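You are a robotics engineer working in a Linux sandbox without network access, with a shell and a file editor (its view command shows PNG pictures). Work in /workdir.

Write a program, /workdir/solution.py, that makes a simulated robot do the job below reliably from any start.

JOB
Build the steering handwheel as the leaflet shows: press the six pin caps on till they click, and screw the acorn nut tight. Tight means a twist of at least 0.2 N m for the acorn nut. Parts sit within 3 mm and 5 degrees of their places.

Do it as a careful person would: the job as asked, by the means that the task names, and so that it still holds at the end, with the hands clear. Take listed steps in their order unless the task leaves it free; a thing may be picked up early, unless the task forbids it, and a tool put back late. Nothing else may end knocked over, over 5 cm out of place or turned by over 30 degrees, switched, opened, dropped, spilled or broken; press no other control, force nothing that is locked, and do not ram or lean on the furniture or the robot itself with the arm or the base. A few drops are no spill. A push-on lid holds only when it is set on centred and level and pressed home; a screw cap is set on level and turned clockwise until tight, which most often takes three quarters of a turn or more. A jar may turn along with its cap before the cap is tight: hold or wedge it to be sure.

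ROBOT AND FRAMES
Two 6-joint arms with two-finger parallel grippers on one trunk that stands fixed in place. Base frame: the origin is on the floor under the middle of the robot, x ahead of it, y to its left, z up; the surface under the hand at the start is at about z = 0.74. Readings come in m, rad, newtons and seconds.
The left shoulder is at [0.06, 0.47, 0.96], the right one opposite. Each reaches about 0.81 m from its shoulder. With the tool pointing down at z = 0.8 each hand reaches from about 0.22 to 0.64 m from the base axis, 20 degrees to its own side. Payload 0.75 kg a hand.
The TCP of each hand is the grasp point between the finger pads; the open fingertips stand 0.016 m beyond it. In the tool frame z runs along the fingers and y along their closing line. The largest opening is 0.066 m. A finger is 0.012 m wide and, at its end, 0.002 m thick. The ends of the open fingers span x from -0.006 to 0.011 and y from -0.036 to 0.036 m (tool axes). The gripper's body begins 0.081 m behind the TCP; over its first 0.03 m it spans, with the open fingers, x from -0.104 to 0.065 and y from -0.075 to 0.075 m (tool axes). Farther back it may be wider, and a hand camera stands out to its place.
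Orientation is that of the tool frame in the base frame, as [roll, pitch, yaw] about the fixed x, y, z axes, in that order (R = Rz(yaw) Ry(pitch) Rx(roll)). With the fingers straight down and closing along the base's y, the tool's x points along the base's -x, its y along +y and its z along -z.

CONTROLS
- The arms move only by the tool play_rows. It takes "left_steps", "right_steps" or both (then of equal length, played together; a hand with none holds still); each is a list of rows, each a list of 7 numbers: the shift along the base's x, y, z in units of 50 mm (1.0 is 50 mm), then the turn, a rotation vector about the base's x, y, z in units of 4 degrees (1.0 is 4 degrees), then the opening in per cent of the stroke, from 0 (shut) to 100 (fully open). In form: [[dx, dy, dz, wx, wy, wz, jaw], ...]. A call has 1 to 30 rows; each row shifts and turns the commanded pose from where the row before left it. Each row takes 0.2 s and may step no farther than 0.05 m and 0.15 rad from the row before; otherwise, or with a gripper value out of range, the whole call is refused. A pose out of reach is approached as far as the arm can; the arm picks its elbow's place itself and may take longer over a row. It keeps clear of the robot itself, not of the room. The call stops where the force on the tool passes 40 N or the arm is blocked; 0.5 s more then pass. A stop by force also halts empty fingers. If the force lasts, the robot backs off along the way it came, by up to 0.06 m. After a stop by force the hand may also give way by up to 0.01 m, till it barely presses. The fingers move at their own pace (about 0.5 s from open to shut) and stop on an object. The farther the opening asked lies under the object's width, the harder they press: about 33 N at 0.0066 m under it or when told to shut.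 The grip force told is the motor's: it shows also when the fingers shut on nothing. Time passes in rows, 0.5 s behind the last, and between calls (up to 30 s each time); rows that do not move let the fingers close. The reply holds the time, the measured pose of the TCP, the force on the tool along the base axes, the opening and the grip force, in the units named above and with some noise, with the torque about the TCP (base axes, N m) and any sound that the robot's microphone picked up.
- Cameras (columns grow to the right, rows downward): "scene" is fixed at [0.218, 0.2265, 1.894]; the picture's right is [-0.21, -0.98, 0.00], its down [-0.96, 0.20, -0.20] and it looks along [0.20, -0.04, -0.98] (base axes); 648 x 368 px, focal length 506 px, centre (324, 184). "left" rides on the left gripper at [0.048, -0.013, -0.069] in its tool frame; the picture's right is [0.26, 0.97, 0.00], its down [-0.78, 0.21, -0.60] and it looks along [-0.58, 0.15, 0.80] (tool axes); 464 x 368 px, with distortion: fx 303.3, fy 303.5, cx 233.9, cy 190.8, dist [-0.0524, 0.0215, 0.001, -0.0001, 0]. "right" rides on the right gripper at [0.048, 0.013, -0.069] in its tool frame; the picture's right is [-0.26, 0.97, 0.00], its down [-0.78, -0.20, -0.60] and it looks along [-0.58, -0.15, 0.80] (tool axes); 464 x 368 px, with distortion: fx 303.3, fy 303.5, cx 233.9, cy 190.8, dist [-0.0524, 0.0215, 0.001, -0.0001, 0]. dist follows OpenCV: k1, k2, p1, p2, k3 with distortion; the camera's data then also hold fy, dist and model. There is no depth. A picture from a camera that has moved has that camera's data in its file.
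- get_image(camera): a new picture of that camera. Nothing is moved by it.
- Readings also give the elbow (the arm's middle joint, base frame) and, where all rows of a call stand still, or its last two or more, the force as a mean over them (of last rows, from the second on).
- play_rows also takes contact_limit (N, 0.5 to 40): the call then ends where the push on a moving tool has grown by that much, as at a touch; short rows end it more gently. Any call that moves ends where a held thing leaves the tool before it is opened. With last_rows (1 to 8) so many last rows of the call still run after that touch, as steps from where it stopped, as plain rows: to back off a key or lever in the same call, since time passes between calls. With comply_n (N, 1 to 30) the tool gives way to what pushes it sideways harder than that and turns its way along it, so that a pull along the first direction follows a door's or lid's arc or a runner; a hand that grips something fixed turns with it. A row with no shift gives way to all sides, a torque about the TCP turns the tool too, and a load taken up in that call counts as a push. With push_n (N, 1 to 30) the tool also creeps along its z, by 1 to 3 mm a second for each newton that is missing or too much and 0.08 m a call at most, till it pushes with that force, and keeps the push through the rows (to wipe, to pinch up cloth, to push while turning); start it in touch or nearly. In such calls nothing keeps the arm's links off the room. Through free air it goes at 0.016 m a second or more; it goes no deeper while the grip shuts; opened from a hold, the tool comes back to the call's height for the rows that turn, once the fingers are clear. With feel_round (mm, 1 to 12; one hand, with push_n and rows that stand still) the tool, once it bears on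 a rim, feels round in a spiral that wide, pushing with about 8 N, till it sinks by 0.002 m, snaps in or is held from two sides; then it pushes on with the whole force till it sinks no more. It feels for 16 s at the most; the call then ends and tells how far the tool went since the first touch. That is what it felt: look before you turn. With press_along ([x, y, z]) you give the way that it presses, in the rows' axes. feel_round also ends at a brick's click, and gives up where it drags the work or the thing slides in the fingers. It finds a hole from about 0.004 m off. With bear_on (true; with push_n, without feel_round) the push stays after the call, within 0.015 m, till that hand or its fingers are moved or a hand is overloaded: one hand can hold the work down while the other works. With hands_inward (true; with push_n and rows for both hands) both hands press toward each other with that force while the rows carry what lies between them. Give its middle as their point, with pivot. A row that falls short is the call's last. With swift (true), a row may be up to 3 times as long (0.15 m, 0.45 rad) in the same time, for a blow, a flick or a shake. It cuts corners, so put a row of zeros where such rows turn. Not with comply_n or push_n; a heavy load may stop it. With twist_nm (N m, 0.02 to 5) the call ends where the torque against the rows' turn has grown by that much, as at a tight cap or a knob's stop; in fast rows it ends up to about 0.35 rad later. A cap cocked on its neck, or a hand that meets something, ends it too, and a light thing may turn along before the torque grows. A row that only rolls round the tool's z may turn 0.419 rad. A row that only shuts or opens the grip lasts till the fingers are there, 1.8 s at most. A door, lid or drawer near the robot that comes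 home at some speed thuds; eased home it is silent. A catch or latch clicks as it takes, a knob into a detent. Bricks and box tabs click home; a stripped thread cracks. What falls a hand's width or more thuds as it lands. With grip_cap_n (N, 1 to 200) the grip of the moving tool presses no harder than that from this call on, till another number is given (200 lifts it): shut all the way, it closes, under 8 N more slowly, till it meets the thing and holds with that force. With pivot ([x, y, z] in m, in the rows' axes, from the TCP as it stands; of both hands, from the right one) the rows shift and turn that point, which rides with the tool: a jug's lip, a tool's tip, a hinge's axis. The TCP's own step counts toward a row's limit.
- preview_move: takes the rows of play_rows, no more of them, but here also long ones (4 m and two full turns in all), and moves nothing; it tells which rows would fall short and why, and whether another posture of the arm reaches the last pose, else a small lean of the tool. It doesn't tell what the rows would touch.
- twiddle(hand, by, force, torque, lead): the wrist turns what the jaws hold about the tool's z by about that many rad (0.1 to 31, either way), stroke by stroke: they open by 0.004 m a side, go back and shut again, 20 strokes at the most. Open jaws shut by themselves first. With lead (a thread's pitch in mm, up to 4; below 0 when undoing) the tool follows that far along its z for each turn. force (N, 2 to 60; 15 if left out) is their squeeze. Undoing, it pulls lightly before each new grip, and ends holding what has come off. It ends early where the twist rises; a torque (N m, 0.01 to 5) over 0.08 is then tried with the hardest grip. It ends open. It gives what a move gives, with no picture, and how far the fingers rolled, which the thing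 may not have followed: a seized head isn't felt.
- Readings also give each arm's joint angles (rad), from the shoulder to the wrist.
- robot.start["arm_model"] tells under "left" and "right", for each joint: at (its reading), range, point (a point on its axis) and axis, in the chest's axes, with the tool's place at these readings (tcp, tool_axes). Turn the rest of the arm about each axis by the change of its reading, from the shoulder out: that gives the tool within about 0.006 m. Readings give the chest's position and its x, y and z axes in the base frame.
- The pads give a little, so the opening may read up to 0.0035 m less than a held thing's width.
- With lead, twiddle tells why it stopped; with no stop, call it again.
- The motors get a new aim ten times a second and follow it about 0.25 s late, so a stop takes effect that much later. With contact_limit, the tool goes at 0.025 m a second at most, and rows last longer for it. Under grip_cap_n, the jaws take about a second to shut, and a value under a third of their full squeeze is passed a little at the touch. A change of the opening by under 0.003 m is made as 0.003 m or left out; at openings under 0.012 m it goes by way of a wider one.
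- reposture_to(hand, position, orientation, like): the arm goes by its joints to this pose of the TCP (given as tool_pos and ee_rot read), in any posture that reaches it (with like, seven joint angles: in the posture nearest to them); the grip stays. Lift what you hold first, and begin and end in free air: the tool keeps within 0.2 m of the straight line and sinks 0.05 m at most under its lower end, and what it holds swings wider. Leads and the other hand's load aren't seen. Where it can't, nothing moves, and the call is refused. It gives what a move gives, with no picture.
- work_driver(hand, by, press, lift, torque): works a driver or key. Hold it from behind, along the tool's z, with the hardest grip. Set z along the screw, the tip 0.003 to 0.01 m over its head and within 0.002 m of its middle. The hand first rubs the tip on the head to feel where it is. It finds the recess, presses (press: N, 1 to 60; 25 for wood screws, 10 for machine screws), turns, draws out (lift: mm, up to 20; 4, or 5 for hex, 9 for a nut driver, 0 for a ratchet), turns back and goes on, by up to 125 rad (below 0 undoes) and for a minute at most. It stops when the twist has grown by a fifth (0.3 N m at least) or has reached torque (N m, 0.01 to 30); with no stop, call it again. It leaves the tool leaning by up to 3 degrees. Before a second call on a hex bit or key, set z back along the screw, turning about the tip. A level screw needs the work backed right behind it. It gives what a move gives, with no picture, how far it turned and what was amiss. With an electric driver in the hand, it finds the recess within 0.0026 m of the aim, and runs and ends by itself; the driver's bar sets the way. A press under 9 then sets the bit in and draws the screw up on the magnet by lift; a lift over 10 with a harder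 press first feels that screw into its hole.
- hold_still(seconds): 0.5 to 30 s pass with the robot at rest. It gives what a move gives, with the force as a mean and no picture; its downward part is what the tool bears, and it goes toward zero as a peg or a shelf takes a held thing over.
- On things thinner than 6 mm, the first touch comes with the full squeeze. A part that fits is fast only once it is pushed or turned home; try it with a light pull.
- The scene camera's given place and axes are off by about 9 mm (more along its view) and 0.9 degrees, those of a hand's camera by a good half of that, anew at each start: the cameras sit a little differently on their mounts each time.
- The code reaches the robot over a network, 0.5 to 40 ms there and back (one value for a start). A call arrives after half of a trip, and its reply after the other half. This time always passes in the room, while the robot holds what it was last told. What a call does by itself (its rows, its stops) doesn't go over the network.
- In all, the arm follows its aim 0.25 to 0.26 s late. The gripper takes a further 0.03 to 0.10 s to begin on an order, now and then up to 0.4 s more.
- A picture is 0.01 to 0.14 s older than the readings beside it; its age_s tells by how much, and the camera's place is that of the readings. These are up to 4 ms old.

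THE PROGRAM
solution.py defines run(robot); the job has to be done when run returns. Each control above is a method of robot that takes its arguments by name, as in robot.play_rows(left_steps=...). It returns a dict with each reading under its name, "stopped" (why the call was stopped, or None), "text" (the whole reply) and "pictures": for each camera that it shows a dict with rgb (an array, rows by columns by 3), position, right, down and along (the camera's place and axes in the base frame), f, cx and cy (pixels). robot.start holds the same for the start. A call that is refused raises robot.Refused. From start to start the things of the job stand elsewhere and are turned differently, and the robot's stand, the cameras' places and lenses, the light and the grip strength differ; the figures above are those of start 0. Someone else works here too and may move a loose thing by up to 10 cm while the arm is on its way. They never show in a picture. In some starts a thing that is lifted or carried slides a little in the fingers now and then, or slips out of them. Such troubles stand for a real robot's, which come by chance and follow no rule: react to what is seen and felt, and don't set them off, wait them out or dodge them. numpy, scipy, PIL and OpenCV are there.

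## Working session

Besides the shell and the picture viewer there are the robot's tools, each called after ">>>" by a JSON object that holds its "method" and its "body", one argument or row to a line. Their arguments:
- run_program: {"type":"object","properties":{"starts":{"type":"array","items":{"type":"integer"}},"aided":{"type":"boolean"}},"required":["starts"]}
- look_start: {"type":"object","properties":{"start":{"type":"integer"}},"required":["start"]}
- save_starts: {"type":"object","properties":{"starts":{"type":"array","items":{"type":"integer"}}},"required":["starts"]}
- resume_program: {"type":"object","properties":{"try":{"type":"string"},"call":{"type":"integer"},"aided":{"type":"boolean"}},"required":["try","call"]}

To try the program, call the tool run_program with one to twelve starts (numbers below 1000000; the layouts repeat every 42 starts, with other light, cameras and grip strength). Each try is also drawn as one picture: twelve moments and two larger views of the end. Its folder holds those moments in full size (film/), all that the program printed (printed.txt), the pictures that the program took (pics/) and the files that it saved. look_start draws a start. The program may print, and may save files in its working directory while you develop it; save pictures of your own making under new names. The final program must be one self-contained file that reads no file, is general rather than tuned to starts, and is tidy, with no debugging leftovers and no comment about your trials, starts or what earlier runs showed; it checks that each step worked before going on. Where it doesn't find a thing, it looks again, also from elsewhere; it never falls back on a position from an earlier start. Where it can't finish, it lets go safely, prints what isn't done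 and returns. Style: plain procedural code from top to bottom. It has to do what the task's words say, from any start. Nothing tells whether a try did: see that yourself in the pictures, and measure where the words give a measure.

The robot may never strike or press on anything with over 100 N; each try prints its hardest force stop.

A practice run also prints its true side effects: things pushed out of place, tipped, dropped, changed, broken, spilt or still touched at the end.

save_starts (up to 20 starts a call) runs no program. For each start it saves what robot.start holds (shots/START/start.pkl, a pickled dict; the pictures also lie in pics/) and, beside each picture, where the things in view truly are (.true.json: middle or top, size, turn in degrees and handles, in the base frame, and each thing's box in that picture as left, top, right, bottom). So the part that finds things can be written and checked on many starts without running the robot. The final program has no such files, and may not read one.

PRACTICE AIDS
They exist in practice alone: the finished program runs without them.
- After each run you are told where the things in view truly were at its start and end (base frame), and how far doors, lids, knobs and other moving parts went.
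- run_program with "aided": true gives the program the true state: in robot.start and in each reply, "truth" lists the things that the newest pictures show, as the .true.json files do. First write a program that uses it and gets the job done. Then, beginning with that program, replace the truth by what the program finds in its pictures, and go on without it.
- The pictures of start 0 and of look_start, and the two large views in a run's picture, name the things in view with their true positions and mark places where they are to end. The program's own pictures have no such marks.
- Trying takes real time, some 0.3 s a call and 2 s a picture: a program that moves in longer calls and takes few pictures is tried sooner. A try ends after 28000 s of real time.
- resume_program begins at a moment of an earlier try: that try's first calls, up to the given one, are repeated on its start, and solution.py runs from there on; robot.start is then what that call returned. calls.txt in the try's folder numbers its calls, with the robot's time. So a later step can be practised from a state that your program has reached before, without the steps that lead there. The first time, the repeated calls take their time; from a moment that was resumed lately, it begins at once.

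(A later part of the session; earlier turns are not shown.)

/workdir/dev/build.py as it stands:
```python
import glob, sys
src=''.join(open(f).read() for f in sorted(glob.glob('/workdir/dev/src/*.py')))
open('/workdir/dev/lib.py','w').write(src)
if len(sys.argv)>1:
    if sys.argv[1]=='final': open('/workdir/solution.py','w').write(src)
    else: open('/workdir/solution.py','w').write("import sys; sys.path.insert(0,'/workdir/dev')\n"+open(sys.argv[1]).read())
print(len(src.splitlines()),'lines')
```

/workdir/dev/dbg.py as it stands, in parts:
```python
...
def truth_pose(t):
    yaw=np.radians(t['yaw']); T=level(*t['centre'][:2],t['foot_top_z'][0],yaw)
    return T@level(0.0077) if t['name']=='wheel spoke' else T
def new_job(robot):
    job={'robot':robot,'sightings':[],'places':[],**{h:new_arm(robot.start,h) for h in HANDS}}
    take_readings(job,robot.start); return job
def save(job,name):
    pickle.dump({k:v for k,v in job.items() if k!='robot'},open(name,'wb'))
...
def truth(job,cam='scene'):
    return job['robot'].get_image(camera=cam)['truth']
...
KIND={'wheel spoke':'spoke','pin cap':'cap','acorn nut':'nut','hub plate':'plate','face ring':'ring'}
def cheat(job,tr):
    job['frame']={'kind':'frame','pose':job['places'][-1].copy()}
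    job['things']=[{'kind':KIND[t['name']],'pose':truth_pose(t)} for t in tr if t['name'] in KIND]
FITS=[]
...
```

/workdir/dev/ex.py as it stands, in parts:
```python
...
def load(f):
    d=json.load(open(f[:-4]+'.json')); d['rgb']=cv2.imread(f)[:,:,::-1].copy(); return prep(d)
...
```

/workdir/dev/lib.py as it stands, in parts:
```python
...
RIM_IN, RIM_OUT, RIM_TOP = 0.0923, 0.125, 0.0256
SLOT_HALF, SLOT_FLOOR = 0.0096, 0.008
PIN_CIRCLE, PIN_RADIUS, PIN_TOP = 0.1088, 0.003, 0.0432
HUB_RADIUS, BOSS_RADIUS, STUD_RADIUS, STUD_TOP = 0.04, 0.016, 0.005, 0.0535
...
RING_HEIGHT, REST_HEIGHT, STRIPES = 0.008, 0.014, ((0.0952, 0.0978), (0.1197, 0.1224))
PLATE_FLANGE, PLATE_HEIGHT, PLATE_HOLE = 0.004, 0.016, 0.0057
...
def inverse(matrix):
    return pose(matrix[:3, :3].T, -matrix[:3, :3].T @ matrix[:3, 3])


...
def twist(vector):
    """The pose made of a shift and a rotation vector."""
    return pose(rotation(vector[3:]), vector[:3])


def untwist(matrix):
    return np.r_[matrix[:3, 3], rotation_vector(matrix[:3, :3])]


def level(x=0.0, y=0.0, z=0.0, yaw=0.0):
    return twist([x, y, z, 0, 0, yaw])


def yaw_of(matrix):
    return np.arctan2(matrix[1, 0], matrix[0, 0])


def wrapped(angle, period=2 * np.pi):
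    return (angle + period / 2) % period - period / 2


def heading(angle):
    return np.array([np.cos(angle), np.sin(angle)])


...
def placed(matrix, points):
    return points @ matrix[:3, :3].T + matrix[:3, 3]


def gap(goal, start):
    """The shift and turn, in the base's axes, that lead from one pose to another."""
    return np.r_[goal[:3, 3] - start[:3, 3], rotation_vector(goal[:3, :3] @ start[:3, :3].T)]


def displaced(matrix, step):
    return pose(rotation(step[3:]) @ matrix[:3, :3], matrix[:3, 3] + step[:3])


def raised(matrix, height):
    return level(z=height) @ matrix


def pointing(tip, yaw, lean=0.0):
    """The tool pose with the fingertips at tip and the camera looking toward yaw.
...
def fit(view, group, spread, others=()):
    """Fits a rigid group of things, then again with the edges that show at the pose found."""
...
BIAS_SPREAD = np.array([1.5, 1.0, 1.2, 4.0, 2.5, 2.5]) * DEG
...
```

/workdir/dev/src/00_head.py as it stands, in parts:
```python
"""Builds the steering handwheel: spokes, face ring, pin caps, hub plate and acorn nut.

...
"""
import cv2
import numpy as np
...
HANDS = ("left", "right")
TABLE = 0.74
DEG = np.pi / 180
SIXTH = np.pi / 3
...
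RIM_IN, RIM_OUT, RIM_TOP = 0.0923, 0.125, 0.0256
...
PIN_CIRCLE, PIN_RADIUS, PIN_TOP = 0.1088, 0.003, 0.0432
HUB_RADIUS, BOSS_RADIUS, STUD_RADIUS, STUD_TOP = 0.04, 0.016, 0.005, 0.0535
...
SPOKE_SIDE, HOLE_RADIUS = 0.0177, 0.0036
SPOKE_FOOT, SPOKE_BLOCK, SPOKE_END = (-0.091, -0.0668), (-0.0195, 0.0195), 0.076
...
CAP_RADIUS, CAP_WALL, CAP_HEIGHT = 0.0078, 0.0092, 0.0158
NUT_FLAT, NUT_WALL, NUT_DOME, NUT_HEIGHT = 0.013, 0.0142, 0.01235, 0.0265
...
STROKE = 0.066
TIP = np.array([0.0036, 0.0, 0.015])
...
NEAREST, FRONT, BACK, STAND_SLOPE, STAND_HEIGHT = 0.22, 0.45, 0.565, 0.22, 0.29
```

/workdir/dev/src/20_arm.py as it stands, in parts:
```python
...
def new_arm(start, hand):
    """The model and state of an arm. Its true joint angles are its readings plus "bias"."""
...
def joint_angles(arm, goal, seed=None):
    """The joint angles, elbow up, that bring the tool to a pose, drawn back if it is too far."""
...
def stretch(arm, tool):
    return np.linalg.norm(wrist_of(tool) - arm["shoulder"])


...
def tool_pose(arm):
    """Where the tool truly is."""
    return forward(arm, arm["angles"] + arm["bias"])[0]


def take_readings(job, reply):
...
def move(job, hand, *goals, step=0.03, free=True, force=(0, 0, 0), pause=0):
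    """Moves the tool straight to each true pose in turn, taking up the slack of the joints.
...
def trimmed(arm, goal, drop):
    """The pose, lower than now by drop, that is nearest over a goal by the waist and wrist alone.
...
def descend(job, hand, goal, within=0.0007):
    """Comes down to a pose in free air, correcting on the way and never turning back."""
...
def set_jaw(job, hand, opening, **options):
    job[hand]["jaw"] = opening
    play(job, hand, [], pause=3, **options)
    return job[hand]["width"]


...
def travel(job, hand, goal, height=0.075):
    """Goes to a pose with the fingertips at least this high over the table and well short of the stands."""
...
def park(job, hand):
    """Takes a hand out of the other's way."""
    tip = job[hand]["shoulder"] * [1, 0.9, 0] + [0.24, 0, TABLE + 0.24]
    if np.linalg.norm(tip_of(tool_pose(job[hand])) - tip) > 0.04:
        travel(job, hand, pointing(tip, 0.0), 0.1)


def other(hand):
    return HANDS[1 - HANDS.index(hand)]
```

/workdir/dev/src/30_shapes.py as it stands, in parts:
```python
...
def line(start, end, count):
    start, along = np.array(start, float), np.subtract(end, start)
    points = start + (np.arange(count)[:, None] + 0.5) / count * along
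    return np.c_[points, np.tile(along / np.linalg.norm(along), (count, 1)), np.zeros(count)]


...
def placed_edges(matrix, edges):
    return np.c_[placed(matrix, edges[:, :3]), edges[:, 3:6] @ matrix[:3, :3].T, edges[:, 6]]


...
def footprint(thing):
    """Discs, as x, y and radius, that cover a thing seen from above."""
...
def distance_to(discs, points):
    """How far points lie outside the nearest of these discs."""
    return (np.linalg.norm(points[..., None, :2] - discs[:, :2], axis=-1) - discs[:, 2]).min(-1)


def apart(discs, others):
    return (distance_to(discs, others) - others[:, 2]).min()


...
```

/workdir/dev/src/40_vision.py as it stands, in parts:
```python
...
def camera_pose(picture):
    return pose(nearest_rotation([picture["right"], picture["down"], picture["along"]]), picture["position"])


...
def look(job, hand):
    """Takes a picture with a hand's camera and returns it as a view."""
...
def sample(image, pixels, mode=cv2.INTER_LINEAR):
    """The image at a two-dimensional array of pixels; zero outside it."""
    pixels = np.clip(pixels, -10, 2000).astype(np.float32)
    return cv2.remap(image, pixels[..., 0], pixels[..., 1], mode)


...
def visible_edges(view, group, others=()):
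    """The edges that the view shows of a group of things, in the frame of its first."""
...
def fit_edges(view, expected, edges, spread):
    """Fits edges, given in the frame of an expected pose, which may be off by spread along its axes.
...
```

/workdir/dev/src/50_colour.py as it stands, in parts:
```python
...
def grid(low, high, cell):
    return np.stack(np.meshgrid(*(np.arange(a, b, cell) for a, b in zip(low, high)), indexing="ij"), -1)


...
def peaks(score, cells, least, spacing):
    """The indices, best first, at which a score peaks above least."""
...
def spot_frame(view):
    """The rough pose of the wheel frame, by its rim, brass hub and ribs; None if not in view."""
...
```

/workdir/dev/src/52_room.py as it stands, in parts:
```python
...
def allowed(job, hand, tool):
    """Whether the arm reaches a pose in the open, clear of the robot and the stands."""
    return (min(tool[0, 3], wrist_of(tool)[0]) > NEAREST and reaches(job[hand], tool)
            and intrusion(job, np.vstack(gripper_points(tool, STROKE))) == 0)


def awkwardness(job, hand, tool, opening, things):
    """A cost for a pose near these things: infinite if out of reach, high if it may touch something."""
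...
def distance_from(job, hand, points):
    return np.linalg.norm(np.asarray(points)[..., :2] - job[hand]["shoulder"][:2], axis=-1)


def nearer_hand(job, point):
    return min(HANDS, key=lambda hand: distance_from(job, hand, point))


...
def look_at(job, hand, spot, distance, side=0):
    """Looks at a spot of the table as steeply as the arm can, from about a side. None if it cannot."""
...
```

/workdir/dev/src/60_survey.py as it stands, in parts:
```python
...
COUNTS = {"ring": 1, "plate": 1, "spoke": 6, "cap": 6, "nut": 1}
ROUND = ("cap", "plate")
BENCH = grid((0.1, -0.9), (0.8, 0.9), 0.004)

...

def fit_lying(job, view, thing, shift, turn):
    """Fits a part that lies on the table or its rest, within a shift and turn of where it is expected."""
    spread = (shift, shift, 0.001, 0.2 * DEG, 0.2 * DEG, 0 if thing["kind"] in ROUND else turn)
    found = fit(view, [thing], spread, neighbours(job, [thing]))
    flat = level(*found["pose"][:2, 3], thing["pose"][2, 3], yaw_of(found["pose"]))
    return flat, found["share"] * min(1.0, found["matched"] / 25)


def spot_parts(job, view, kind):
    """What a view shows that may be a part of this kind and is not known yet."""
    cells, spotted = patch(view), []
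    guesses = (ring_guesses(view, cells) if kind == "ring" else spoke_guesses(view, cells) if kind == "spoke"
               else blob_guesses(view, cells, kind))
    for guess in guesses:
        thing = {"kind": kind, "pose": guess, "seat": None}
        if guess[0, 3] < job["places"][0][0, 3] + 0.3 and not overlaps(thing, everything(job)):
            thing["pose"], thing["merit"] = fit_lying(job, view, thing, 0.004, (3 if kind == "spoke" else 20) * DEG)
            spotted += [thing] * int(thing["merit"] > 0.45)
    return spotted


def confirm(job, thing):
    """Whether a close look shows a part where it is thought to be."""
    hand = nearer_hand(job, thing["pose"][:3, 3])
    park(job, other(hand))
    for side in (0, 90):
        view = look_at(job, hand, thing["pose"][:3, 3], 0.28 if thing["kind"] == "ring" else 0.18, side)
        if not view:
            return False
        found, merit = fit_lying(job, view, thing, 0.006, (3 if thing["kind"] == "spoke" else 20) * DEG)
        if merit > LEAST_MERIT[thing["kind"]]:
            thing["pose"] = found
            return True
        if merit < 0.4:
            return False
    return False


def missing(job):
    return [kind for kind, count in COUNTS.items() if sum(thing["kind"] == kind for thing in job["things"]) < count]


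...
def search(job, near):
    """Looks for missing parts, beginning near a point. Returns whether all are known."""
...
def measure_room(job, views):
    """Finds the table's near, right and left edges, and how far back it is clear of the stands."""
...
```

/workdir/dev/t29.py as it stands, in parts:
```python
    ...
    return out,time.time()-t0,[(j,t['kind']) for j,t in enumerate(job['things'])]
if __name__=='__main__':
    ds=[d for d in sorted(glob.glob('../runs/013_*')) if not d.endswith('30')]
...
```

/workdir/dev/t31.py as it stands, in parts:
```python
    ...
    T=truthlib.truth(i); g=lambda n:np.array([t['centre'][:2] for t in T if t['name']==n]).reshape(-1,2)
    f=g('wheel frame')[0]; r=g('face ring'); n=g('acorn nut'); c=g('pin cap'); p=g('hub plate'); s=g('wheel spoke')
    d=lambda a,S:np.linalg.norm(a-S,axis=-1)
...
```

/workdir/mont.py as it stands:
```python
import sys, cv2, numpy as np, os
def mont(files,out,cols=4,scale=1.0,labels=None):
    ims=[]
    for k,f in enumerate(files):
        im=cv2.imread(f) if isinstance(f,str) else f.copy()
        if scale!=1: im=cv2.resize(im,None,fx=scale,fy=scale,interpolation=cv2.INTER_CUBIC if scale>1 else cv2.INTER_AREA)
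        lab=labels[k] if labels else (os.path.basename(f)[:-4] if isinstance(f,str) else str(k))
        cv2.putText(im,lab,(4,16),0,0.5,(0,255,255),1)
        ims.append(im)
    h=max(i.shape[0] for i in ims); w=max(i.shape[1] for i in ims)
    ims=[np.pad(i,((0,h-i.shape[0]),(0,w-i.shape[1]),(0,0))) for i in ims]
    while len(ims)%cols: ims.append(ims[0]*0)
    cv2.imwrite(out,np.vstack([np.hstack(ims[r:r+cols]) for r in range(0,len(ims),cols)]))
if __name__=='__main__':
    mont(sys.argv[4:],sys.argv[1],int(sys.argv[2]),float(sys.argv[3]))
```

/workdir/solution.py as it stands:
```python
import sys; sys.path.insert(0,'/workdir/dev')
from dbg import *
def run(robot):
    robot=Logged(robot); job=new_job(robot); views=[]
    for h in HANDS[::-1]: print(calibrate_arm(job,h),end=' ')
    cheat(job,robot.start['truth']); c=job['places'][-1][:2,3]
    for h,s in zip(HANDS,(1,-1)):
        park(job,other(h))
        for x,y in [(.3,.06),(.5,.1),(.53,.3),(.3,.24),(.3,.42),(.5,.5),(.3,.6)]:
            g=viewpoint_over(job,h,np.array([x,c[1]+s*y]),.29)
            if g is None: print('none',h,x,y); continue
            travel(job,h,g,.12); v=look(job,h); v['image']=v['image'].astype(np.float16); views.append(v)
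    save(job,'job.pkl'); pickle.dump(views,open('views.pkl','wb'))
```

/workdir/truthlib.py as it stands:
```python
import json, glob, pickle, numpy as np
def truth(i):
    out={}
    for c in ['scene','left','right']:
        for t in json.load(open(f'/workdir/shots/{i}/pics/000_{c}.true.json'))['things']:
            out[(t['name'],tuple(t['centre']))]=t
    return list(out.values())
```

```bash
cd /workdir/dev/src; cat > 57_tracking.py <<'EOF'


# ---------------------------------------------------------------- keeping track of things
# job["things"] lists the parts that lie loose or have a seat on the wheel; a held part is with its arm.

ROUND = ("cap", "plate")
LEAST_MERIT = {"spoke": 0.66, "ring": 0.62, "cap": 0.66, "plate": 0.62, "nut": 0.52}
PADS = level(*TIP - [0, 0, 0.004])


def without(things, *left_out):
    return [thing for thing in things if not any(thing is member for member in left_out)]


def loose(job, kind=None):
    return [thing for thing in job["things"] if thing["seat"] is None and kind in (None, thing["kind"])]


def wheel_parts(job):
    """The frame and all that has been fitted to it."""
    fitted = without(job["things"], *loose(job))
    for thing in fitted:
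        thing["pose"] = job["frame"]["pose"] @ thing["seat"]
    return [job["frame"]] + fitted


def everything(job):
    return wheel_parts(job) + loose(job)


def neighbours(job, group):
    """The other things that may hide a group from a camera."""
    near = [thing for thing in everything(job) if np.linalg.norm(gap(thing["pose"], group[0]["pose"])[:2]) < 0.27]
    return without(near + [job[hand]["held"] for hand in HANDS if job[hand]["held"]], *group)


def flattened(matrix, height):
    return level(*matrix[:2, 3], height, yaw_of(matrix))


def merit_of(found):
    return found["share"] * min(1.0, found["matched"] / 25)


def fit_lying(job, view, thing, shift, turn):
    """Fits a part that lies on the table or its rest, within a shift and turn of where it is expected."""
    turn = 0 if thing["kind"] in ROUND else min(turn, 3 * DEG) if thing["kind"] == "spoke" else turn
    found = fit(view, [thing], (shift, shift, 0.001, 0.2 * DEG, 0.2 * DEG, turn), neighbours(job, [thing]))
    return flattened(found["pose"], thing["pose"][2, 3]), merit_of(found)


def track(job, view, thing, shift, turn):
    """Follows a lying part. Returns whether it is still about there."""
    found, merit = fit_lying(job, view, thing, shift, turn)
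    if merit > LEAST_MERIT[thing["kind"]]:
        thing["pose"] = found
    return merit > LEAST_MERIT[thing["kind"]]


def fit_wheel(job, view, shift, turn):
    group = wheel_parts(job)
    found = fit(view, group, (shift, shift, 0.0007, 0.1 * DEG, 0.1 * DEG, turn), neighbours(job, group))
    return flattened(found["pose"], found["pose"][2, 3]), found["share"] * min(1.0, found["matched"] / 70)


def track_wheel(job, view, shift, turn):
    """Follows the wheel. Returns whether it is still about there."""
    found, merit = fit_wheel(job, view, shift, turn)
    if merit > 0.58:
        job["frame"]["pose"] = found
    return merit > 0.58


def find_wheel(job):
    """Looks for the wheel where it was and round about. Returns whether it was found."""
    frame, last = job["frame"], flattened(job["frame"]["pose"], TABLE)
    hand = nearer_hand(job, last[:3, 3])
    for hand, side in ((hand, 0), (other(hand), 0), (hand, 45), (hand, -45)):
        park(job, other(hand))
        view, fits = look_at(job, hand, last[:3, 3], 0.32, side), []
        spotted = spot_frame(view) if view else None
        turned_round = [] if spotted is None else [spotted @ level(yaw=k * SIXTH) for k in range(6)]
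        for frame["pose"] in [last] + turned_round if view else []:
            found, merit = fit_wheel(job, view, 0.005, 2.5 * DEG)
            fits.append((merit - 0.01 * abs(wrapped(yaw_of(found) - yaw_of(last))), found))
        merit, frame["pose"] = max(fits + [(0.62, last)], key=lambda option: option[0])
        if merit > 0.62:
            return True
    return False


def held_pose(arm):
    return tool_pose(arm) @ arm["hold"]


def track_held(job, view, hand, shift, turn):
    """Follows the part in a hand, which may have slid along the pads or swung between them."""
    arm = job[hand]
    thing, tool = arm["held"], view["tool"] if view["hand"] == hand else tool_pose(arm)
    thing["pose"], pads = tool @ arm["hold"], tool @ PADS
    edges = placed_edges(inverse(pads) @ thing["pose"], visible_edges(view, [thing]))
    found = fit_edges(view, pads, edges, np.array([shift, 0.0004, shift, 0.3 * DEG, turn, 0.3 * DEG]))
    if found["share"] > 0.5:
        thing["pose"] = found["pose"] @ inverse(pads) @ thing["pose"]
        arm["hold"] = inverse(tool) @ thing["pose"]
    return found["share"] > 0.5
EOF
python - <<'EOF'
import re
p='/workdir/dev/src/60_survey.py'; s=open(p).read()
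s=s.replace('ROUND = ("cap", "plate")\n','')
a=s.index('def fit_lying'); b=s.index('def spot_parts')
s=s[:a]+s[b:]
s=s.replace('''0.004, (3 if kind == "spoke" else 20) * DEG)''','0.004, 20 * DEG)').replace('''0.006, (3 if thing["kind"] == "spoke" else 20) * DEG)''','0.006, 20 * DEG)')
open(p,'w').write(s)
EOF
cat > 70_handling.py <<'EOF'


# ---------------------------------------------------------------- picking and placing

# A part's width across the fingers, and the fingertips' height over its underside.
GRIP_WIDTH = {"spoke": SPOKE_SIDE, "cap": 2 * CAP_RADIUS, "nut": 2 * NUT_FLAT, "plate": 2 * BOSS_RADIUS,
              "ring": RIM_OUT - RIM_IN, "frame": RIM_OUT - RIM_IN}
GRIP_HEIGHT = {"spoke": 0.0085, "cap": 0.003, "nut": 0.004, "plate": 0.007, "ring": 0.0012, "frame": 0.012}
PLAY = 0.014


def grips(kind, steepest=40):
    """The ways to take a part: a cost, and the tool's pose in the part's frame before and after it shuts."""
    leans, rolls = range(0, 41, 10), (0,)
    if kind in ("frame", "ring"):
        spots = [(PIN_CIRCLE * heading(angle), angle + side * np.pi / 2)
                 for angle in (np.arange(6) + 0.5) * SIXTH for side in (-1, 1)]
        leans = (0, 15, -15, 30, -30)
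    elif kind == "spoke":
        spots = [(0.009 * heading(yaw), yaw) for yaw in (0, np.pi)]
        leans, rolls = (0, 10, -10, 20, -20, 30), (0, 10, -10, 20, -20)
    else:
        spots = [(np.zeros(2), yaw * DEG) for yaw in (range(30, 360, 60) if kind == "nut" else range(0, 360, 30))]
    ways = []
    for (spot, yaw), lean, roll in itertools.product(spots, leans, rolls):
        if abs(lean) <= steepest:
            grip = pointing(np.r_[spot, GRIP_HEIGHT[kind] + 0.004 * abs(np.sin(lean * DEG))], yaw, lean * DEG)
            approach = grip @ PADS @ twist([0, 0, 0, roll * DEG, 0, 0]) @ inverse(PADS)
            ways.append((0.012 * abs(lean) + 0.03 * abs(roll), approach, grip))
    return ways


def best_transfer(job, hand, thing, goals, steepest=40):
    """The least awkward way for a hand to take a part and bring it to one of these costed poses."""
    others, opening = without(everything(job), thing), GRIP_WIDTH[thing["kind"]] + PLAY
    best, goals = {"cost": np.inf}, sorted(goals, key=lambda goal: goal["cost"])
    ways = [(cost + awkwardness(job, hand, thing["pose"] @ approach, opening, others), approach, grip)
            for cost, approach, grip in grips(thing["kind"], steepest)]
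    for cost, approach, grip in sorted(ways, key=lambda way: way[0]):
        for goal in goals:
            if cost + goal["cost"] > best["cost"] - 0.08 or cost == np.inf:
                break
            total = cost + goal["cost"] + 0.05 * abs(gap(goal["pose"], thing["pose"])[5])
            if total < best["cost"] - 0.08:
                total += awkwardness(job, hand, goal["pose"] @ grip, opening - 0.004, others)
            if total < best["cost"] - 0.08:
                best = {**goal, "cost": total, "hand": hand, "thing": thing, "approach": approach, "grip": grip}
    return best


def close_on(job, hand, thing, approach):
    """Comes down on a thing, following it with the camera, and shuts the fingers. Returns whether they hold it."""
    arm, width = job[hand], GRIP_WIDTH[thing["kind"]]
    park(job, other(hand))
    arm["jaw"] = STROKE
    travel(job, hand, thing["pose"] @ approach @ level(z=-0.065))
    for shift, turn, height in ((0.006, 8 * DEG, 0.026), (0.0015, 1.5 * DEG, 0.0)):
        view = look(job, hand)
        if not (track_wheel(job, view, shift, turn / 2) if thing is job["frame"] else track(job, view, thing, shift, turn)):
            return False
        arm["jaw"] = width + PLAY
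        if height:
            move(job, hand, raised(thing["pose"] @ approach, height + 0.008))
        if descend(job, hand, raised(thing["pose"] @ approach, height), 0.002 if height else 0.0012):
            return False
    return width - 0.004 < set_jaw(job, hand, 0) < width + 0.004


def let_go(job, hand, play=PLAY):
    """Opens the fingers a little and lifts them clear."""
    arm = job[hand]
    set_jaw(job, hand, min(arm["width"] + play, STROKE))
    arm["held"] = None
    tool = tool_pose(arm)
    move(job, hand, raised(tool, 0.025), raised(tool, 0.045) @ level(z=-0.02), step=0.015)


def pick(job, way):
    """Picks a part up. If that fails, the part is off the list and has to be looked for again."""
    hand, thing, arm = way["hand"], way["thing"], job[way["hand"]]
    gripped = close_on(job, hand, thing, way["approach"])
    job["things"] = without(job["things"], thing)
    if gripped:
        tool = tool_pose(arm)
        slip = untwist(inverse(tool @ PADS) @ thing["pose"] @ way["approach"] @ PADS) * [1, 0, 1, 0, 1, 0]
        arm["held"], arm["hold"] = thing, PADS @ twist(slip) @ inverse(way["grip"] @ PADS)
        move(job, hand, raised(tool, 0.03), step=0.01)
    if gripped and holding(job, hand):
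        return True
    let_go(job, hand)
    return False


def holding(job, hand):
    return job[hand]["width"] > GRIP_WIDTH[job[hand]["held"]["kind"]] - 0.005


def carry(job, hand, goal):
    """Brings the held part to a pose in free air. Returns whether it is still in the hand."""
    travel(job, hand, goal @ inverse(job[hand]["hold"]), 0.08)
    return holding(job, hand)


def put_down(job, hand, goal):
    """Sets the held part down on the table, and takes it into the list if it is seen there."""
    arm, thing = job[hand], job[hand]["held"]
    if carry(job, hand, raised(goal, 0.02)):
        track_held(job, look(job, hand), hand, 0.0015, 3 * DEG)
        descend(job, hand, raised(goal, 0.003) @ inverse(arm["hold"]), 0.003)
        move(job, hand, trimmed(arm, goal @ inverse(arm["hold"]), held_pose(arm)[2, 3] - TABLE + 0.001),
             step=0.003, free=False)
    thing.update(pose=flattened(held_pose(arm), TABLE), seat=None)
    let_go(job, hand)
    set_jaw(job, hand, STROKE)
    if track(job, look(job, hand), thing, 0.003, 3 * DEG):
        job["things"].append(thing)
EOF
cat > 75_wheel.py <<'EOF'


# ---------------------------------------------------------------- making room and turning the wheel

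HANDLES = PIN_CIRCLE + SPOKE_END
HANDY = 0.555
SPOTS = grid((0.25, -0.7), (0.62, 0.7), 0.01)


def discs_of(things):
    return np.vstack([np.zeros((0, 3))] + [footprint(thing) for thing in things])


def fitters(job, kind):
    """The hands that may fit a kind of part."""
    return HANDS if kind == "cap" else (job["ring hand"],) if kind == "ring" else (job["main hand"],)


def choose_station(job):
    """Picks a spot where the wheel can turn, its hub near one hand and its rim near the other."""
    job["main hand"] = nearer_hand(job, discs_of(loose(job, "spoke")).mean(0))
    job["ring hand"] = nearer_hand(job, job["rest"][0])
    x, y = np.moveaxis(SPOTS, -1, 0)
    main, second = (distance_from(job, hand, SPOTS) for hand in (job["main hand"], other(job["main hand"])))
    behind = np.sqrt(np.maximum((HANDLES + 0.015) ** 2 - (ACROSS - y[0, :, None]) ** 2, 0))
    last = np.where(behind > 0, job["back"] - behind, np.inf).min(1)
    faults = (np.maximum(0.35, job["edges"][0] + 0.1) - x, x - last, main - HANDY + 0.015, second - 0.68,
              HANDLES + 0.02 - distance_to(job["rest"], SPOTS))
    cost = (100 * np.maximum(faults, 0).sum(0) + 10 * np.maximum(second - 0.62, 0) + 2 * main
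            + 0.1 * sum(distance_to(footprint(thing), SPOTS) < HANDLES + 0.02 for thing in loose(job)))
    job["station"] = SPOTS[np.unravel_index(cost.argmin(), cost.shape)]


def wheel_room(job):
    """Discs over all that the wheel sweeps on its way to the station and turning there."""
    radius = HANDLES if len(wheel_parts(job)) > 1 else RIM_OUT
    middles = np.linspace(job["frame"]["pose"][:2, 3], job["station"], 6)
    return np.c_[middles, np.r_[[radius] * 5, HANDLES] + 0.02]


def misplaced(job, thing):
    """Whether a loose part is in the wheel's way, or too far for a hand that may fit it."""
    reach = min(distance_from(job, hand, thing["pose"][:3, 3]) for hand in fitters(job, thing["kind"]))
    return thing["kind"] != "ring" and (apart(wheel_room(job), footprint(thing)) < 0 or reach > HANDY + 0.005)


def free_spots(job, hand, thing):
    """Costed poses on the table for a part: best out of the wheel's way and near the hand that fits it."""
    (near, right, left), (x, y) = job["edges"], np.moveaxis(SPOTS, -1, 0)
    inside_by = np.min([x - near, y - right, left - y, np.interp(y, ACROSS, job["back"]) - 0.02 - x], axis=0)
    room = np.minimum(inside_by, distance_to(np.vstack([discs_of(without(everything(job), thing)), job["rest"]]), SPOTS))
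    maps = np.float32(np.dstack([room, distance_to(wheel_room(job), SPOTS)]))
    reach = np.min([distance_from(job, fitter, SPOTS) for fitter in fitters(job, thing["kind"])], axis=0)
    own, moved = distance_from(job, hand, SPOTS), np.linalg.norm(SPOTS - thing["pose"][:2, 3], axis=2)
    goals = []
    for yaw in yaw_of(thing["pose"]) + np.arange(0, 360, 30) * DEG:
        clear, aside = np.min([sample(maps, (SPOTS + disc[:2] - SPOTS[0, 0])[..., ::-1] / 0.01) - disc[2]
                               for disc in footprint({**thing, "pose": level(yaw=yaw)})], axis=0).transpose(2, 0, 1)
        cost = (1.5 * ((aside < 0.015) | (reach > HANDY - 0.015)) + 4 * np.maximum(reach - 0.5, 0) + 0.4 * moved
                + 15 * np.maximum(0.04 - clear, 0) + 3 * np.maximum(own - 0.53, 0) + 3 * np.maximum(0.28 - own, 0))
        usable = (clear > 0.02) & (own < 0.7) & (moved > 0.02)
        goals += [{"cost": cost[cell], "pose": level(*SPOTS[cell], TABLE, yaw)}
                  for cell in peaks(np.where(usable, 10 - cost, 0), SPOTS, 0, 0.035)]
    return goals


def relocate(job, thing):
    """Moves a part to a better spot. Returns False if there is no way to try it."""
    way = min((best_transfer(job, hand, thing, free_spots(job, hand, thing)) for hand in HANDS),
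              key=lambda way: way["cost"])
    if way["cost"] < np.inf and pick(job, way):
        put_down(job, way["hand"], way["pose"])
    return way["cost"] < np.inf


def best_stroke(job, change):
    """The hand and grip on the rim that get the wheel farthest toward a change of pose, and how far."""
    start, best = job["frame"]["pose"], (-np.inf, None, None, 0)
    for hand, (cost, _, grip) in itertools.product(HANDS, grips("frame")):
        share, roll = 0.0, None
        for further in np.linspace(0, 1, 13):
            tool = displaced(start, further * change) @ grip
            if stretch(job[hand], tool) > HANDY + 0.012 or not allowed(job, hand, tool):
                break
            before, roll = roll, joint_angles(job[hand], tool)[5]
            if before is not None and abs(roll - before) > 2:
                break
            share = further
        if share > 0 and 1.5 * share - cost > best[0]:
            score = 1.5 * share - cost - awkwardness(job, hand, start @ grip, GRIP_WIDTH["frame"] + PLAY, loose(job))
            best = max(best, (score, hand, grip, share), key=lambda stroke: stroke[0])
    return best[1:]


def shift_wheel(job, yaw):
    """Slides the wheel to its station and turns it to a yaw, stroke by stroke. Returns whether it got there."""
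    frame = job["frame"]
    for _ in range(10):
        change = gap(level(*job["station"], 0, yaw), frame["pose"]) * [1, 1, 0, 0, 0, 1]
        if np.hypot(*change[:2]) < 0.014 and abs(change[5]) < 8 * DEG:
            return True
        hand, grip, share = best_stroke(job, change)
        if not hand:
            return False
        arm = job[hand]
        if close_on(job, hand, frame, grip):
            start, grip = frame["pose"], inverse(frame["pose"]) @ tool_pose(arm)
            count = int(share * (np.hypot(*change[:2]) + PIN_CIRCLE * abs(change[5])) / 0.01) + 1
            move(job, hand, *[displaced(start, share * change * k / count) @ grip for k in range(1, count + 1)], free=False)
            move(job, hand, tool_pose(arm), free=False)
            frame["pose"] = flattened(tool_pose(arm) @ inverse(grip), TABLE)
        let_go(job, hand)
        set_jaw(job, hand, STROKE)
        if not track_wheel(job, look(job, hand), 0.006, 4 * DEG):
            return False
    return False


def make_room(job):
    """Sees to it that all parts are known, within reach and out of the wheel's way."""
    for _ in range(40):
        if missing(job) and not search(job, job["last seen"]):
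            return False
        strays = [thing for thing in loose(job) if misplaced(job, thing)]
        if not strays:
            return True
        strays.sort(key=lambda thing: -min(distance_from(job, hand, thing["pose"][:3, 3]) for hand in fitters(job, thing["kind"])))
        if not any(relocate(job, thing) for thing in strays):
            return False
    return False
EOF
sed -i 's/^import cv2$/import itertools\n\nimport cv2/' 00_head.py
cat > 90_run.py <<'EOF'


# ---------------------------------------------------------------- the job

def new_job(robot):
    job = {"robot": robot, "sightings": [], "places": [], "things": [], "frame": {"kind": "frame"},
           "back": np.full(len(ACROSS), BACK), **{hand: new_arm(robot.start, hand) for hand in HANDS}}
    take_readings(job, robot.start)
    return job
EOF
cd ..; python - <<'EOF'
s=open('dbg.py').read()
a=s.index('def new_job'); b=s.index('def save(')
s=s[:a]+s[b:]
s=s.replace("job['things']=[{'kind':KIND[t['name']],'pose':truth_pose(t)}","job['things']=[{'kind':KIND[t['name']],'pose':truth_pose(t),'seat':None}")
open('dbg.py','w').write(s)
EOF
python build.py; python -c "import dbg"
```

```text
1530 lines
```

```bash
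cd /workdir/dev/src; cat > 80_fitting.py <<'EOF'


# ---------------------------------------------------------------- fitting the parts

# For each kind: the radius and height of its seat, the height at which it meets its pin, and the
# height over the seat down to which the fingers take it.
SEATS = {"spoke": (PIN_CIRCLE, SLOT_FLOOR, PIN_TOP, 0.0105),
         "ring": (0.0, RIM_TOP, PIN_TOP, 0.002),
         "cap": (PIN_CIRCLE, RIM_TOP + RING_HEIGHT, PIN_TOP, 0.001),
         "plate": (0.0, RIM_TOP, STUD_TOP, 0.001),
         "nut": (0.0, RIM_TOP + PLATE_HEIGHT, STUD_TOP, 0.006)}


def seat_of(kind, slot):
    return level(yaw=slot * SIXTH) @ level(SEATS[kind][0], 0, SEATS[kind][1])


def open_slots(job, kind, slots):
    taken = [thing["slot"] for thing in wheel_parts(job)[1:] if thing["kind"] == kind]
    return [slot for slot in slots if slot not in taken]


def present(job, hand, kind, slots):
    """Brings the wheel to its station, turned so that a hand reaches some of these seats upright."""
    frame, angles = job["frame"]["pose"], (np.arange(6) + 0.5 if kind == "ring" else np.array(slots)) * SIXTH
    radius, turns = PIN_CIRCLE if kind == "ring" else SEATS[kind][0], np.arange(-175, 176, 5) * DEG
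    reach = distance_from(job, hand, job["station"] + radius * heading(yaw_of(frame) + angles[:, None] + turns).T)
    enough = max(HANDY, reach.min() + 0.012)
    if distance_from(job, hand, frame[:2, 3] + radius * heading(yaw_of(frame) + angles).T).min() < enough:
        return shift_wheel(job, yaw_of(frame), 0.03)
    score = np.clip((enough - reach) / 0.012, 0, 1).sum(1) - 2 * reach.min(1) - 0.15 * np.abs(turns)
    return shift_wheel(job, yaw_of(frame) + turns[score.argmax()], 0.012)


def plan_fitting(job, hand, thing, slots):
    kind = thing["kind"]
    turns = [0] if kind == "spoke" else range(0, 360, 60 if kind == "ring" else 30)
    seats = [(slot, seat_of(kind, slot) @ level(yaw=turn * DEG)) for slot in slots for turn in turns]
    goals = [{"slot": slot, "seat": seat, "pose": raised(job["frame"]["pose"] @ seat, SEATS[kind][3])}
             for slot, seat in seats]
    for goal in goals:
        goal["cost"] = 0.5 * distance_from(job, hand, goal["pose"][:3, 3])
    return best_transfer(job, hand, thing, goals, {"ring": 30, "nut": 0}.get(kind, 10))


def height_over(job, hand, seat):
    return held_pose(job[hand])[2, 3] - (job["frame"]["pose"] @ seat)[2, 3]


def thread_on(job, hand, seat):
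    """Lowers the held part onto its pin, trying anew where it lands on the tip. Returns whether it is on."""
    arm = job[hand]
    _, height, top, lowest = SEATS[arm["held"]["kind"]]
    entry = top - height

    def over(height):
        return raised(job["frame"]["pose"] @ seat, height) @ inverse(arm["hold"])

    if not carry(job, hand, raised(job["frame"]["pose"] @ seat, entry + 0.024)):
        return False
    for _ in range(5):
        for shift, clearance in ((0.003, 0.011), (0.001, 0.003)):
            view = look(job, hand)
            if not (track_held(job, view, hand, shift / 2, 8 * shift) and track_wheel(job, view, shift, 8 * shift)):
                return False
            if clearance > 0.005:
                move(job, hand, over(entry + clearance + 0.005), step=0.005)
            descend(job, hand, over(entry + clearance), 0.0007)
        for depth in (max(entry - 0.007, lowest), lowest):
            move(job, hand, trimmed(arm, over(depth), height_over(job, hand, seat) - depth), step=0.003, free=False)
            if height_over(job, hand, seat) > entry - 0.003:
                break
        else:
            return True
        move(job, hand, raised(tool_pose(arm), 0.022), step=0.01)
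    return False
EOF
python - <<'EOF'
p='/workdir/dev/src/75_wheel.py'; s=open(p).read()
s=s.replace('def shift_wheel(job, yaw):','def shift_wheel(job, yaw, leeway):').replace('< 0.014 and abs','< leeway and abs')
open(p,'w').write(s)
p='/workdir/dev/src/70_handling.py'; s=open(p).read()
s=s.replace('''    job["things"] = without(job["things"], thing)
''','''    job["things"], job["last seen"] = without(job["things"], thing), thing["pose"][:2, 3]
''').replace('''0.08)
    return holding(job, hand)''','''0.08)
    job["last seen"] = held_pose(job[hand])[:2, 3]
    return holding(job, hand)''')
open(p,'w').write(s)
EOF
cd ..; python build.py; cat > t32.py <<'EOF'
"""planner dry run on the true layouts"""
from dbg import *
import truthlib, time
class R: pass
def dry(i,verbose=False):
    r=R(); r.start=pickle.load(open(f'/workdir/shots/{i}/start.pkl','rb')); job=lib.new_job(r); T=truthlib.truth(i)
    rng=np.random.default_rng(i)
    for h in HANDS: job[h]['bias']=rng.normal(size=6)*BIAS_SPREAD*.7
    f=[t for t in T if t['name']=='wheel frame'][0]; job['places']=[truth_pose(f)]; cheat(job,T)
    job['rest']=np.r_[loose(job,'ring')[0]['pose'][:2,3],REST_RADIUS][None]
    measure_room(job,[]); n,a,b=job['edges']; job['edges']=(n-.03,a-.05,b-.03)
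    log=[]
    def pick(job,way):
        job['things']=without(job['things'],way['thing']); job[way['hand']]['held']=way['thing']; lean=np.degrees(np.arccos(-way['approach'][2,2]))
        log.append('%s%s%s'%(way['hand'][0].upper(),way['thing']['kind'][0],'%d'%round(lean) if lean>1 else '')+('!%.1f'%way['cost'] if way['cost']>3 else '')); return True
    def put(job,h,goal): t=job[h]['held']; t['pose']=goal; job['things'].append(t); job[h]['held']=None
    def shift(job,yaw,leeway):
        for _ in range(10):
            ch=gap(level(*job['station'],0,yaw),job['frame']['pose'])*[1,1,0,0,0,1]
            if np.hypot(*ch[:2])<leeway and abs(ch[5])<8*DEG: return True
            h,g,s=best_stroke(job,ch)
            if not h: log.append('NOSTROKE'); return False
            job['frame']['pose']=displaced(job['frame']['pose'],s*ch); lean=round(np.degrees(np.arccos(min(1,-g[2,2])))); log.append('~'+h[0]+('%d'%lean if lean else ''))
        return False
    lib.pick,lib.put_down,lib.shift_wheel,lib.missing=pick,put,shift,lambda j:[]
    choose_station(job); st=job['station']; t0=time.time()
    ok=lib.make_room(job); nrel=len(log); log.append('|')
    for kind,slots in (('spoke',(0,2,4)),('spoke',(1,3,5)),('ring',(0,)),('cap',range(6)),('plate',(0,)),('nut',(0,))):
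        while ok and open_slots(job,kind,slots) and loose(job,kind):
            sl=open_slots(job,kind,slots); ok=lib.make_room(job)
            h,th=min(itertools.product(fitters(job,kind),loose(job,kind)),key=lambda p:distance_from(job,p[0],p[1]['pose'][:3,3]))
            ok=ok and lib.present(job,h,kind,sl); way=plan_fitting(job,h,th,sl)
            if way['cost']==np.inf: log.append('NOWAY'+kind); ok=False; break
            pick(job,way); th.update(seat=way['seat'],slot=way['slot']); job['things'].append(th); job[h]['held']=None
    print(i,'OK' if ok else 'FAIL',(st*100).round().astype(int),'D%.0f/%.0f'%tuple(100*distance_from(job,h,st) for h in HANDS),'%.0fs'%(time.time()-t0),' '.join(log),flush=True)
if __name__=='__main__':
    for i in sys.argv[1:]: dry(int(i))
EOF
export OMP_NUM_THREADS=1 OPENBLAS_NUM_THREADS=1; (python t32.py 0 1 2 3 4 5 > /tmp/a.txt 2>&1 &  python t32.py 6 7 12 16 18 20 > /tmp/b.txt 2>&1; wait); cat /tmp/a.txt /tmp/b.txt
```

```text
1607 lines
0 FAIL [35 -7] D61/49 16s Rs30 Rs10 Rs Rs Rs Rs Rs Rs Rs Rs Rs Rs Rs Rs Rs Rs Rs Rs Rs Rs Rs Rs Rs Rs Rs Rs Rs Rs Rs Rs Rs Rs Rs Rs Rs Rs Rs Rs Rs Rs |
1 FAIL [35 -7] D61/49 10s Rn10 Lc Rc Rp Rp Rp Rp Rp Rp Rp Rp Rp Rp Rp Rp Rp Rp Rp Rp Rp Rp Rp Rp Rp Rp Rp Rp Rp Rp Rp Rp Rp Rp Rp Rp Rp Rp Rp Rp Rp |
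2 FAIL [35 -9] D63/48 10s Ln Rn Lc Rp Rp Rp Rp Rp Rp Rp Rp Rp Rp Rp Rp Rp Rp Rp Rp Rp Rp Rp Rp Rp Rp Rp Rp Rp Rp Rp Rp Rp Rp Rp Rp Rp Rp Rp Rp Rp |
3 FAIL [43 -8] D66/54 12s Ln Rs20 Rn30 Rs10 Rs20!3.1 Ls20 Ls Ls Ls Ls Ls Ls Ls Ls Ls Ls Ls Ls Ls Ls Ls Ls Ls Ls Ls Ls Ls Ls Ls Ls Ls Ls Ls Ls Ls Ls Ls Ls Ls Ls |
4 FAIL [41 -6] D64/54 15s Rs22!4.2 Ls Ls Ls Ls Ls Ls Ls Ls Ls Ls Ls Ls Ls Ls Ls Ls Ls Ls Ls Ls Ls Ls Ls Ls Ls Ls Ls Ls Ls Ls Ls Ls Ls Ls Ls Ls Ls Ls Ls |
5 FAIL [35 -4] D59/52 10s Ln Rn Lc Lc Rp Rp Rp Rp Rp Rp Rp Rp Rp Rp Rp Rp Rp Rp Rp Rp Rp Rp Rp Rp Rp Rp Rp Rp Rp Rp Rp Rp Rp Rp Rp Rp Rp Rp Rp Rp |
6 OK [38 -6] D62/52 9s Lc30 Rs14 Lc Rn Lc Lc | ~r Rs Rs ~r Rs Rs Rs ~r Rs Lr Lc Lc ~r Lc Lc ~r Lc Lc Rp Rn
7 FAIL [38 -9] D64/50 12s Rn10 Rs10 Rc Rc Rs Rs Rs Rs Rs Rs Rs Rs Rs Rs Rs Rs Rs Rs Rs Rs Rs Rs Rs Rs Rs Rs Rs Rs Rs Rs Rs Rs Rs Rs Rs Rs Rs Rs Rs Rs |
12 FAIL [ 35 -15] D68/43 1s Rc Rc Rs Rp |
16 FAIL [ 35 -11] D65/46 10s Rn30 Lc10 Lc10 Lc Lc Rs Rp Rp Rp Rp Rp Rp Rp Rp Rp Rp Rp Rp Rp Rp Rp Rp Rp Rp Rp Rp Rp Rp Rp Rp Rp Rp Rp Rp Rp Rp Rp Rp Rp Rp |
18 FAIL [ 35 -12] D66/45 13s Lc10 Rc Lc Rn Rp Rp Rp Rp Rp Rp Rp Rp Rp Rp Rp Rp Rp Rp Rp Rp Rp Rp Rp Rp Rp Rp Rp Rp Rp Rp Rp Rp Rp Rp Rp Rp Rp Rp Rp Rp |
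20 FAIL [35 -8] D62/49 2s Lc30 Lc Lc Rn Rp |
```

```bash
cd /workdir/dev; ls src; cat > t33.py <<'EOF'
"""top view of the scene pictures with true things"""
from dbg import *
import truthlib
ims=[]
for i in map(int,sys.argv[1:]):
    s=pickle.load(open(f'/workdir/shots/{i}/start.pkl','rb')); p=s['pictures']['scene']; C=camera_pose(p)
    cells=grid((0.0,-0.85),(0.95,0.85),0.004)[::-1,::-1]
    q=placed(inverse(C),np.dstack([cells,np.full(cells.shape[:2],TABLE)])); uv=q[...,:2]/q[...,2:]*p['f']+[p['cx'],p['cy']]
    im=sample(p['rgb'][:,:,::-1].copy(),uv)
    for v in np.arange(-.8,.81,.2): u=int((0.85-v)/.004); cv2.line(im,(u,230),(u,237),(0,255,255) if abs(v)>.01 else (0,0,255))
    for v in np.arange(.2,.81,.2): u=int((0.95-v)/.004); cv2.line(im,(0,u),(8,u),(0,255,255))
    ims.append(im)
mont(ims,'/tmp/m.png',3,1,sys.argv[1:])
EOF
python t33.py 0 1 2 3 4 5 7 12 16 18 20 27
```

```text
00_head.py
10_geometry.py
20_arm.py
30_shapes.py
40_vision.py
50_colour.py
52_room.py
55_calibration.py
57_tracking.py
60_survey.py
70_handling.py
75_wheel.py
80_fitting.py
90_run.py
```

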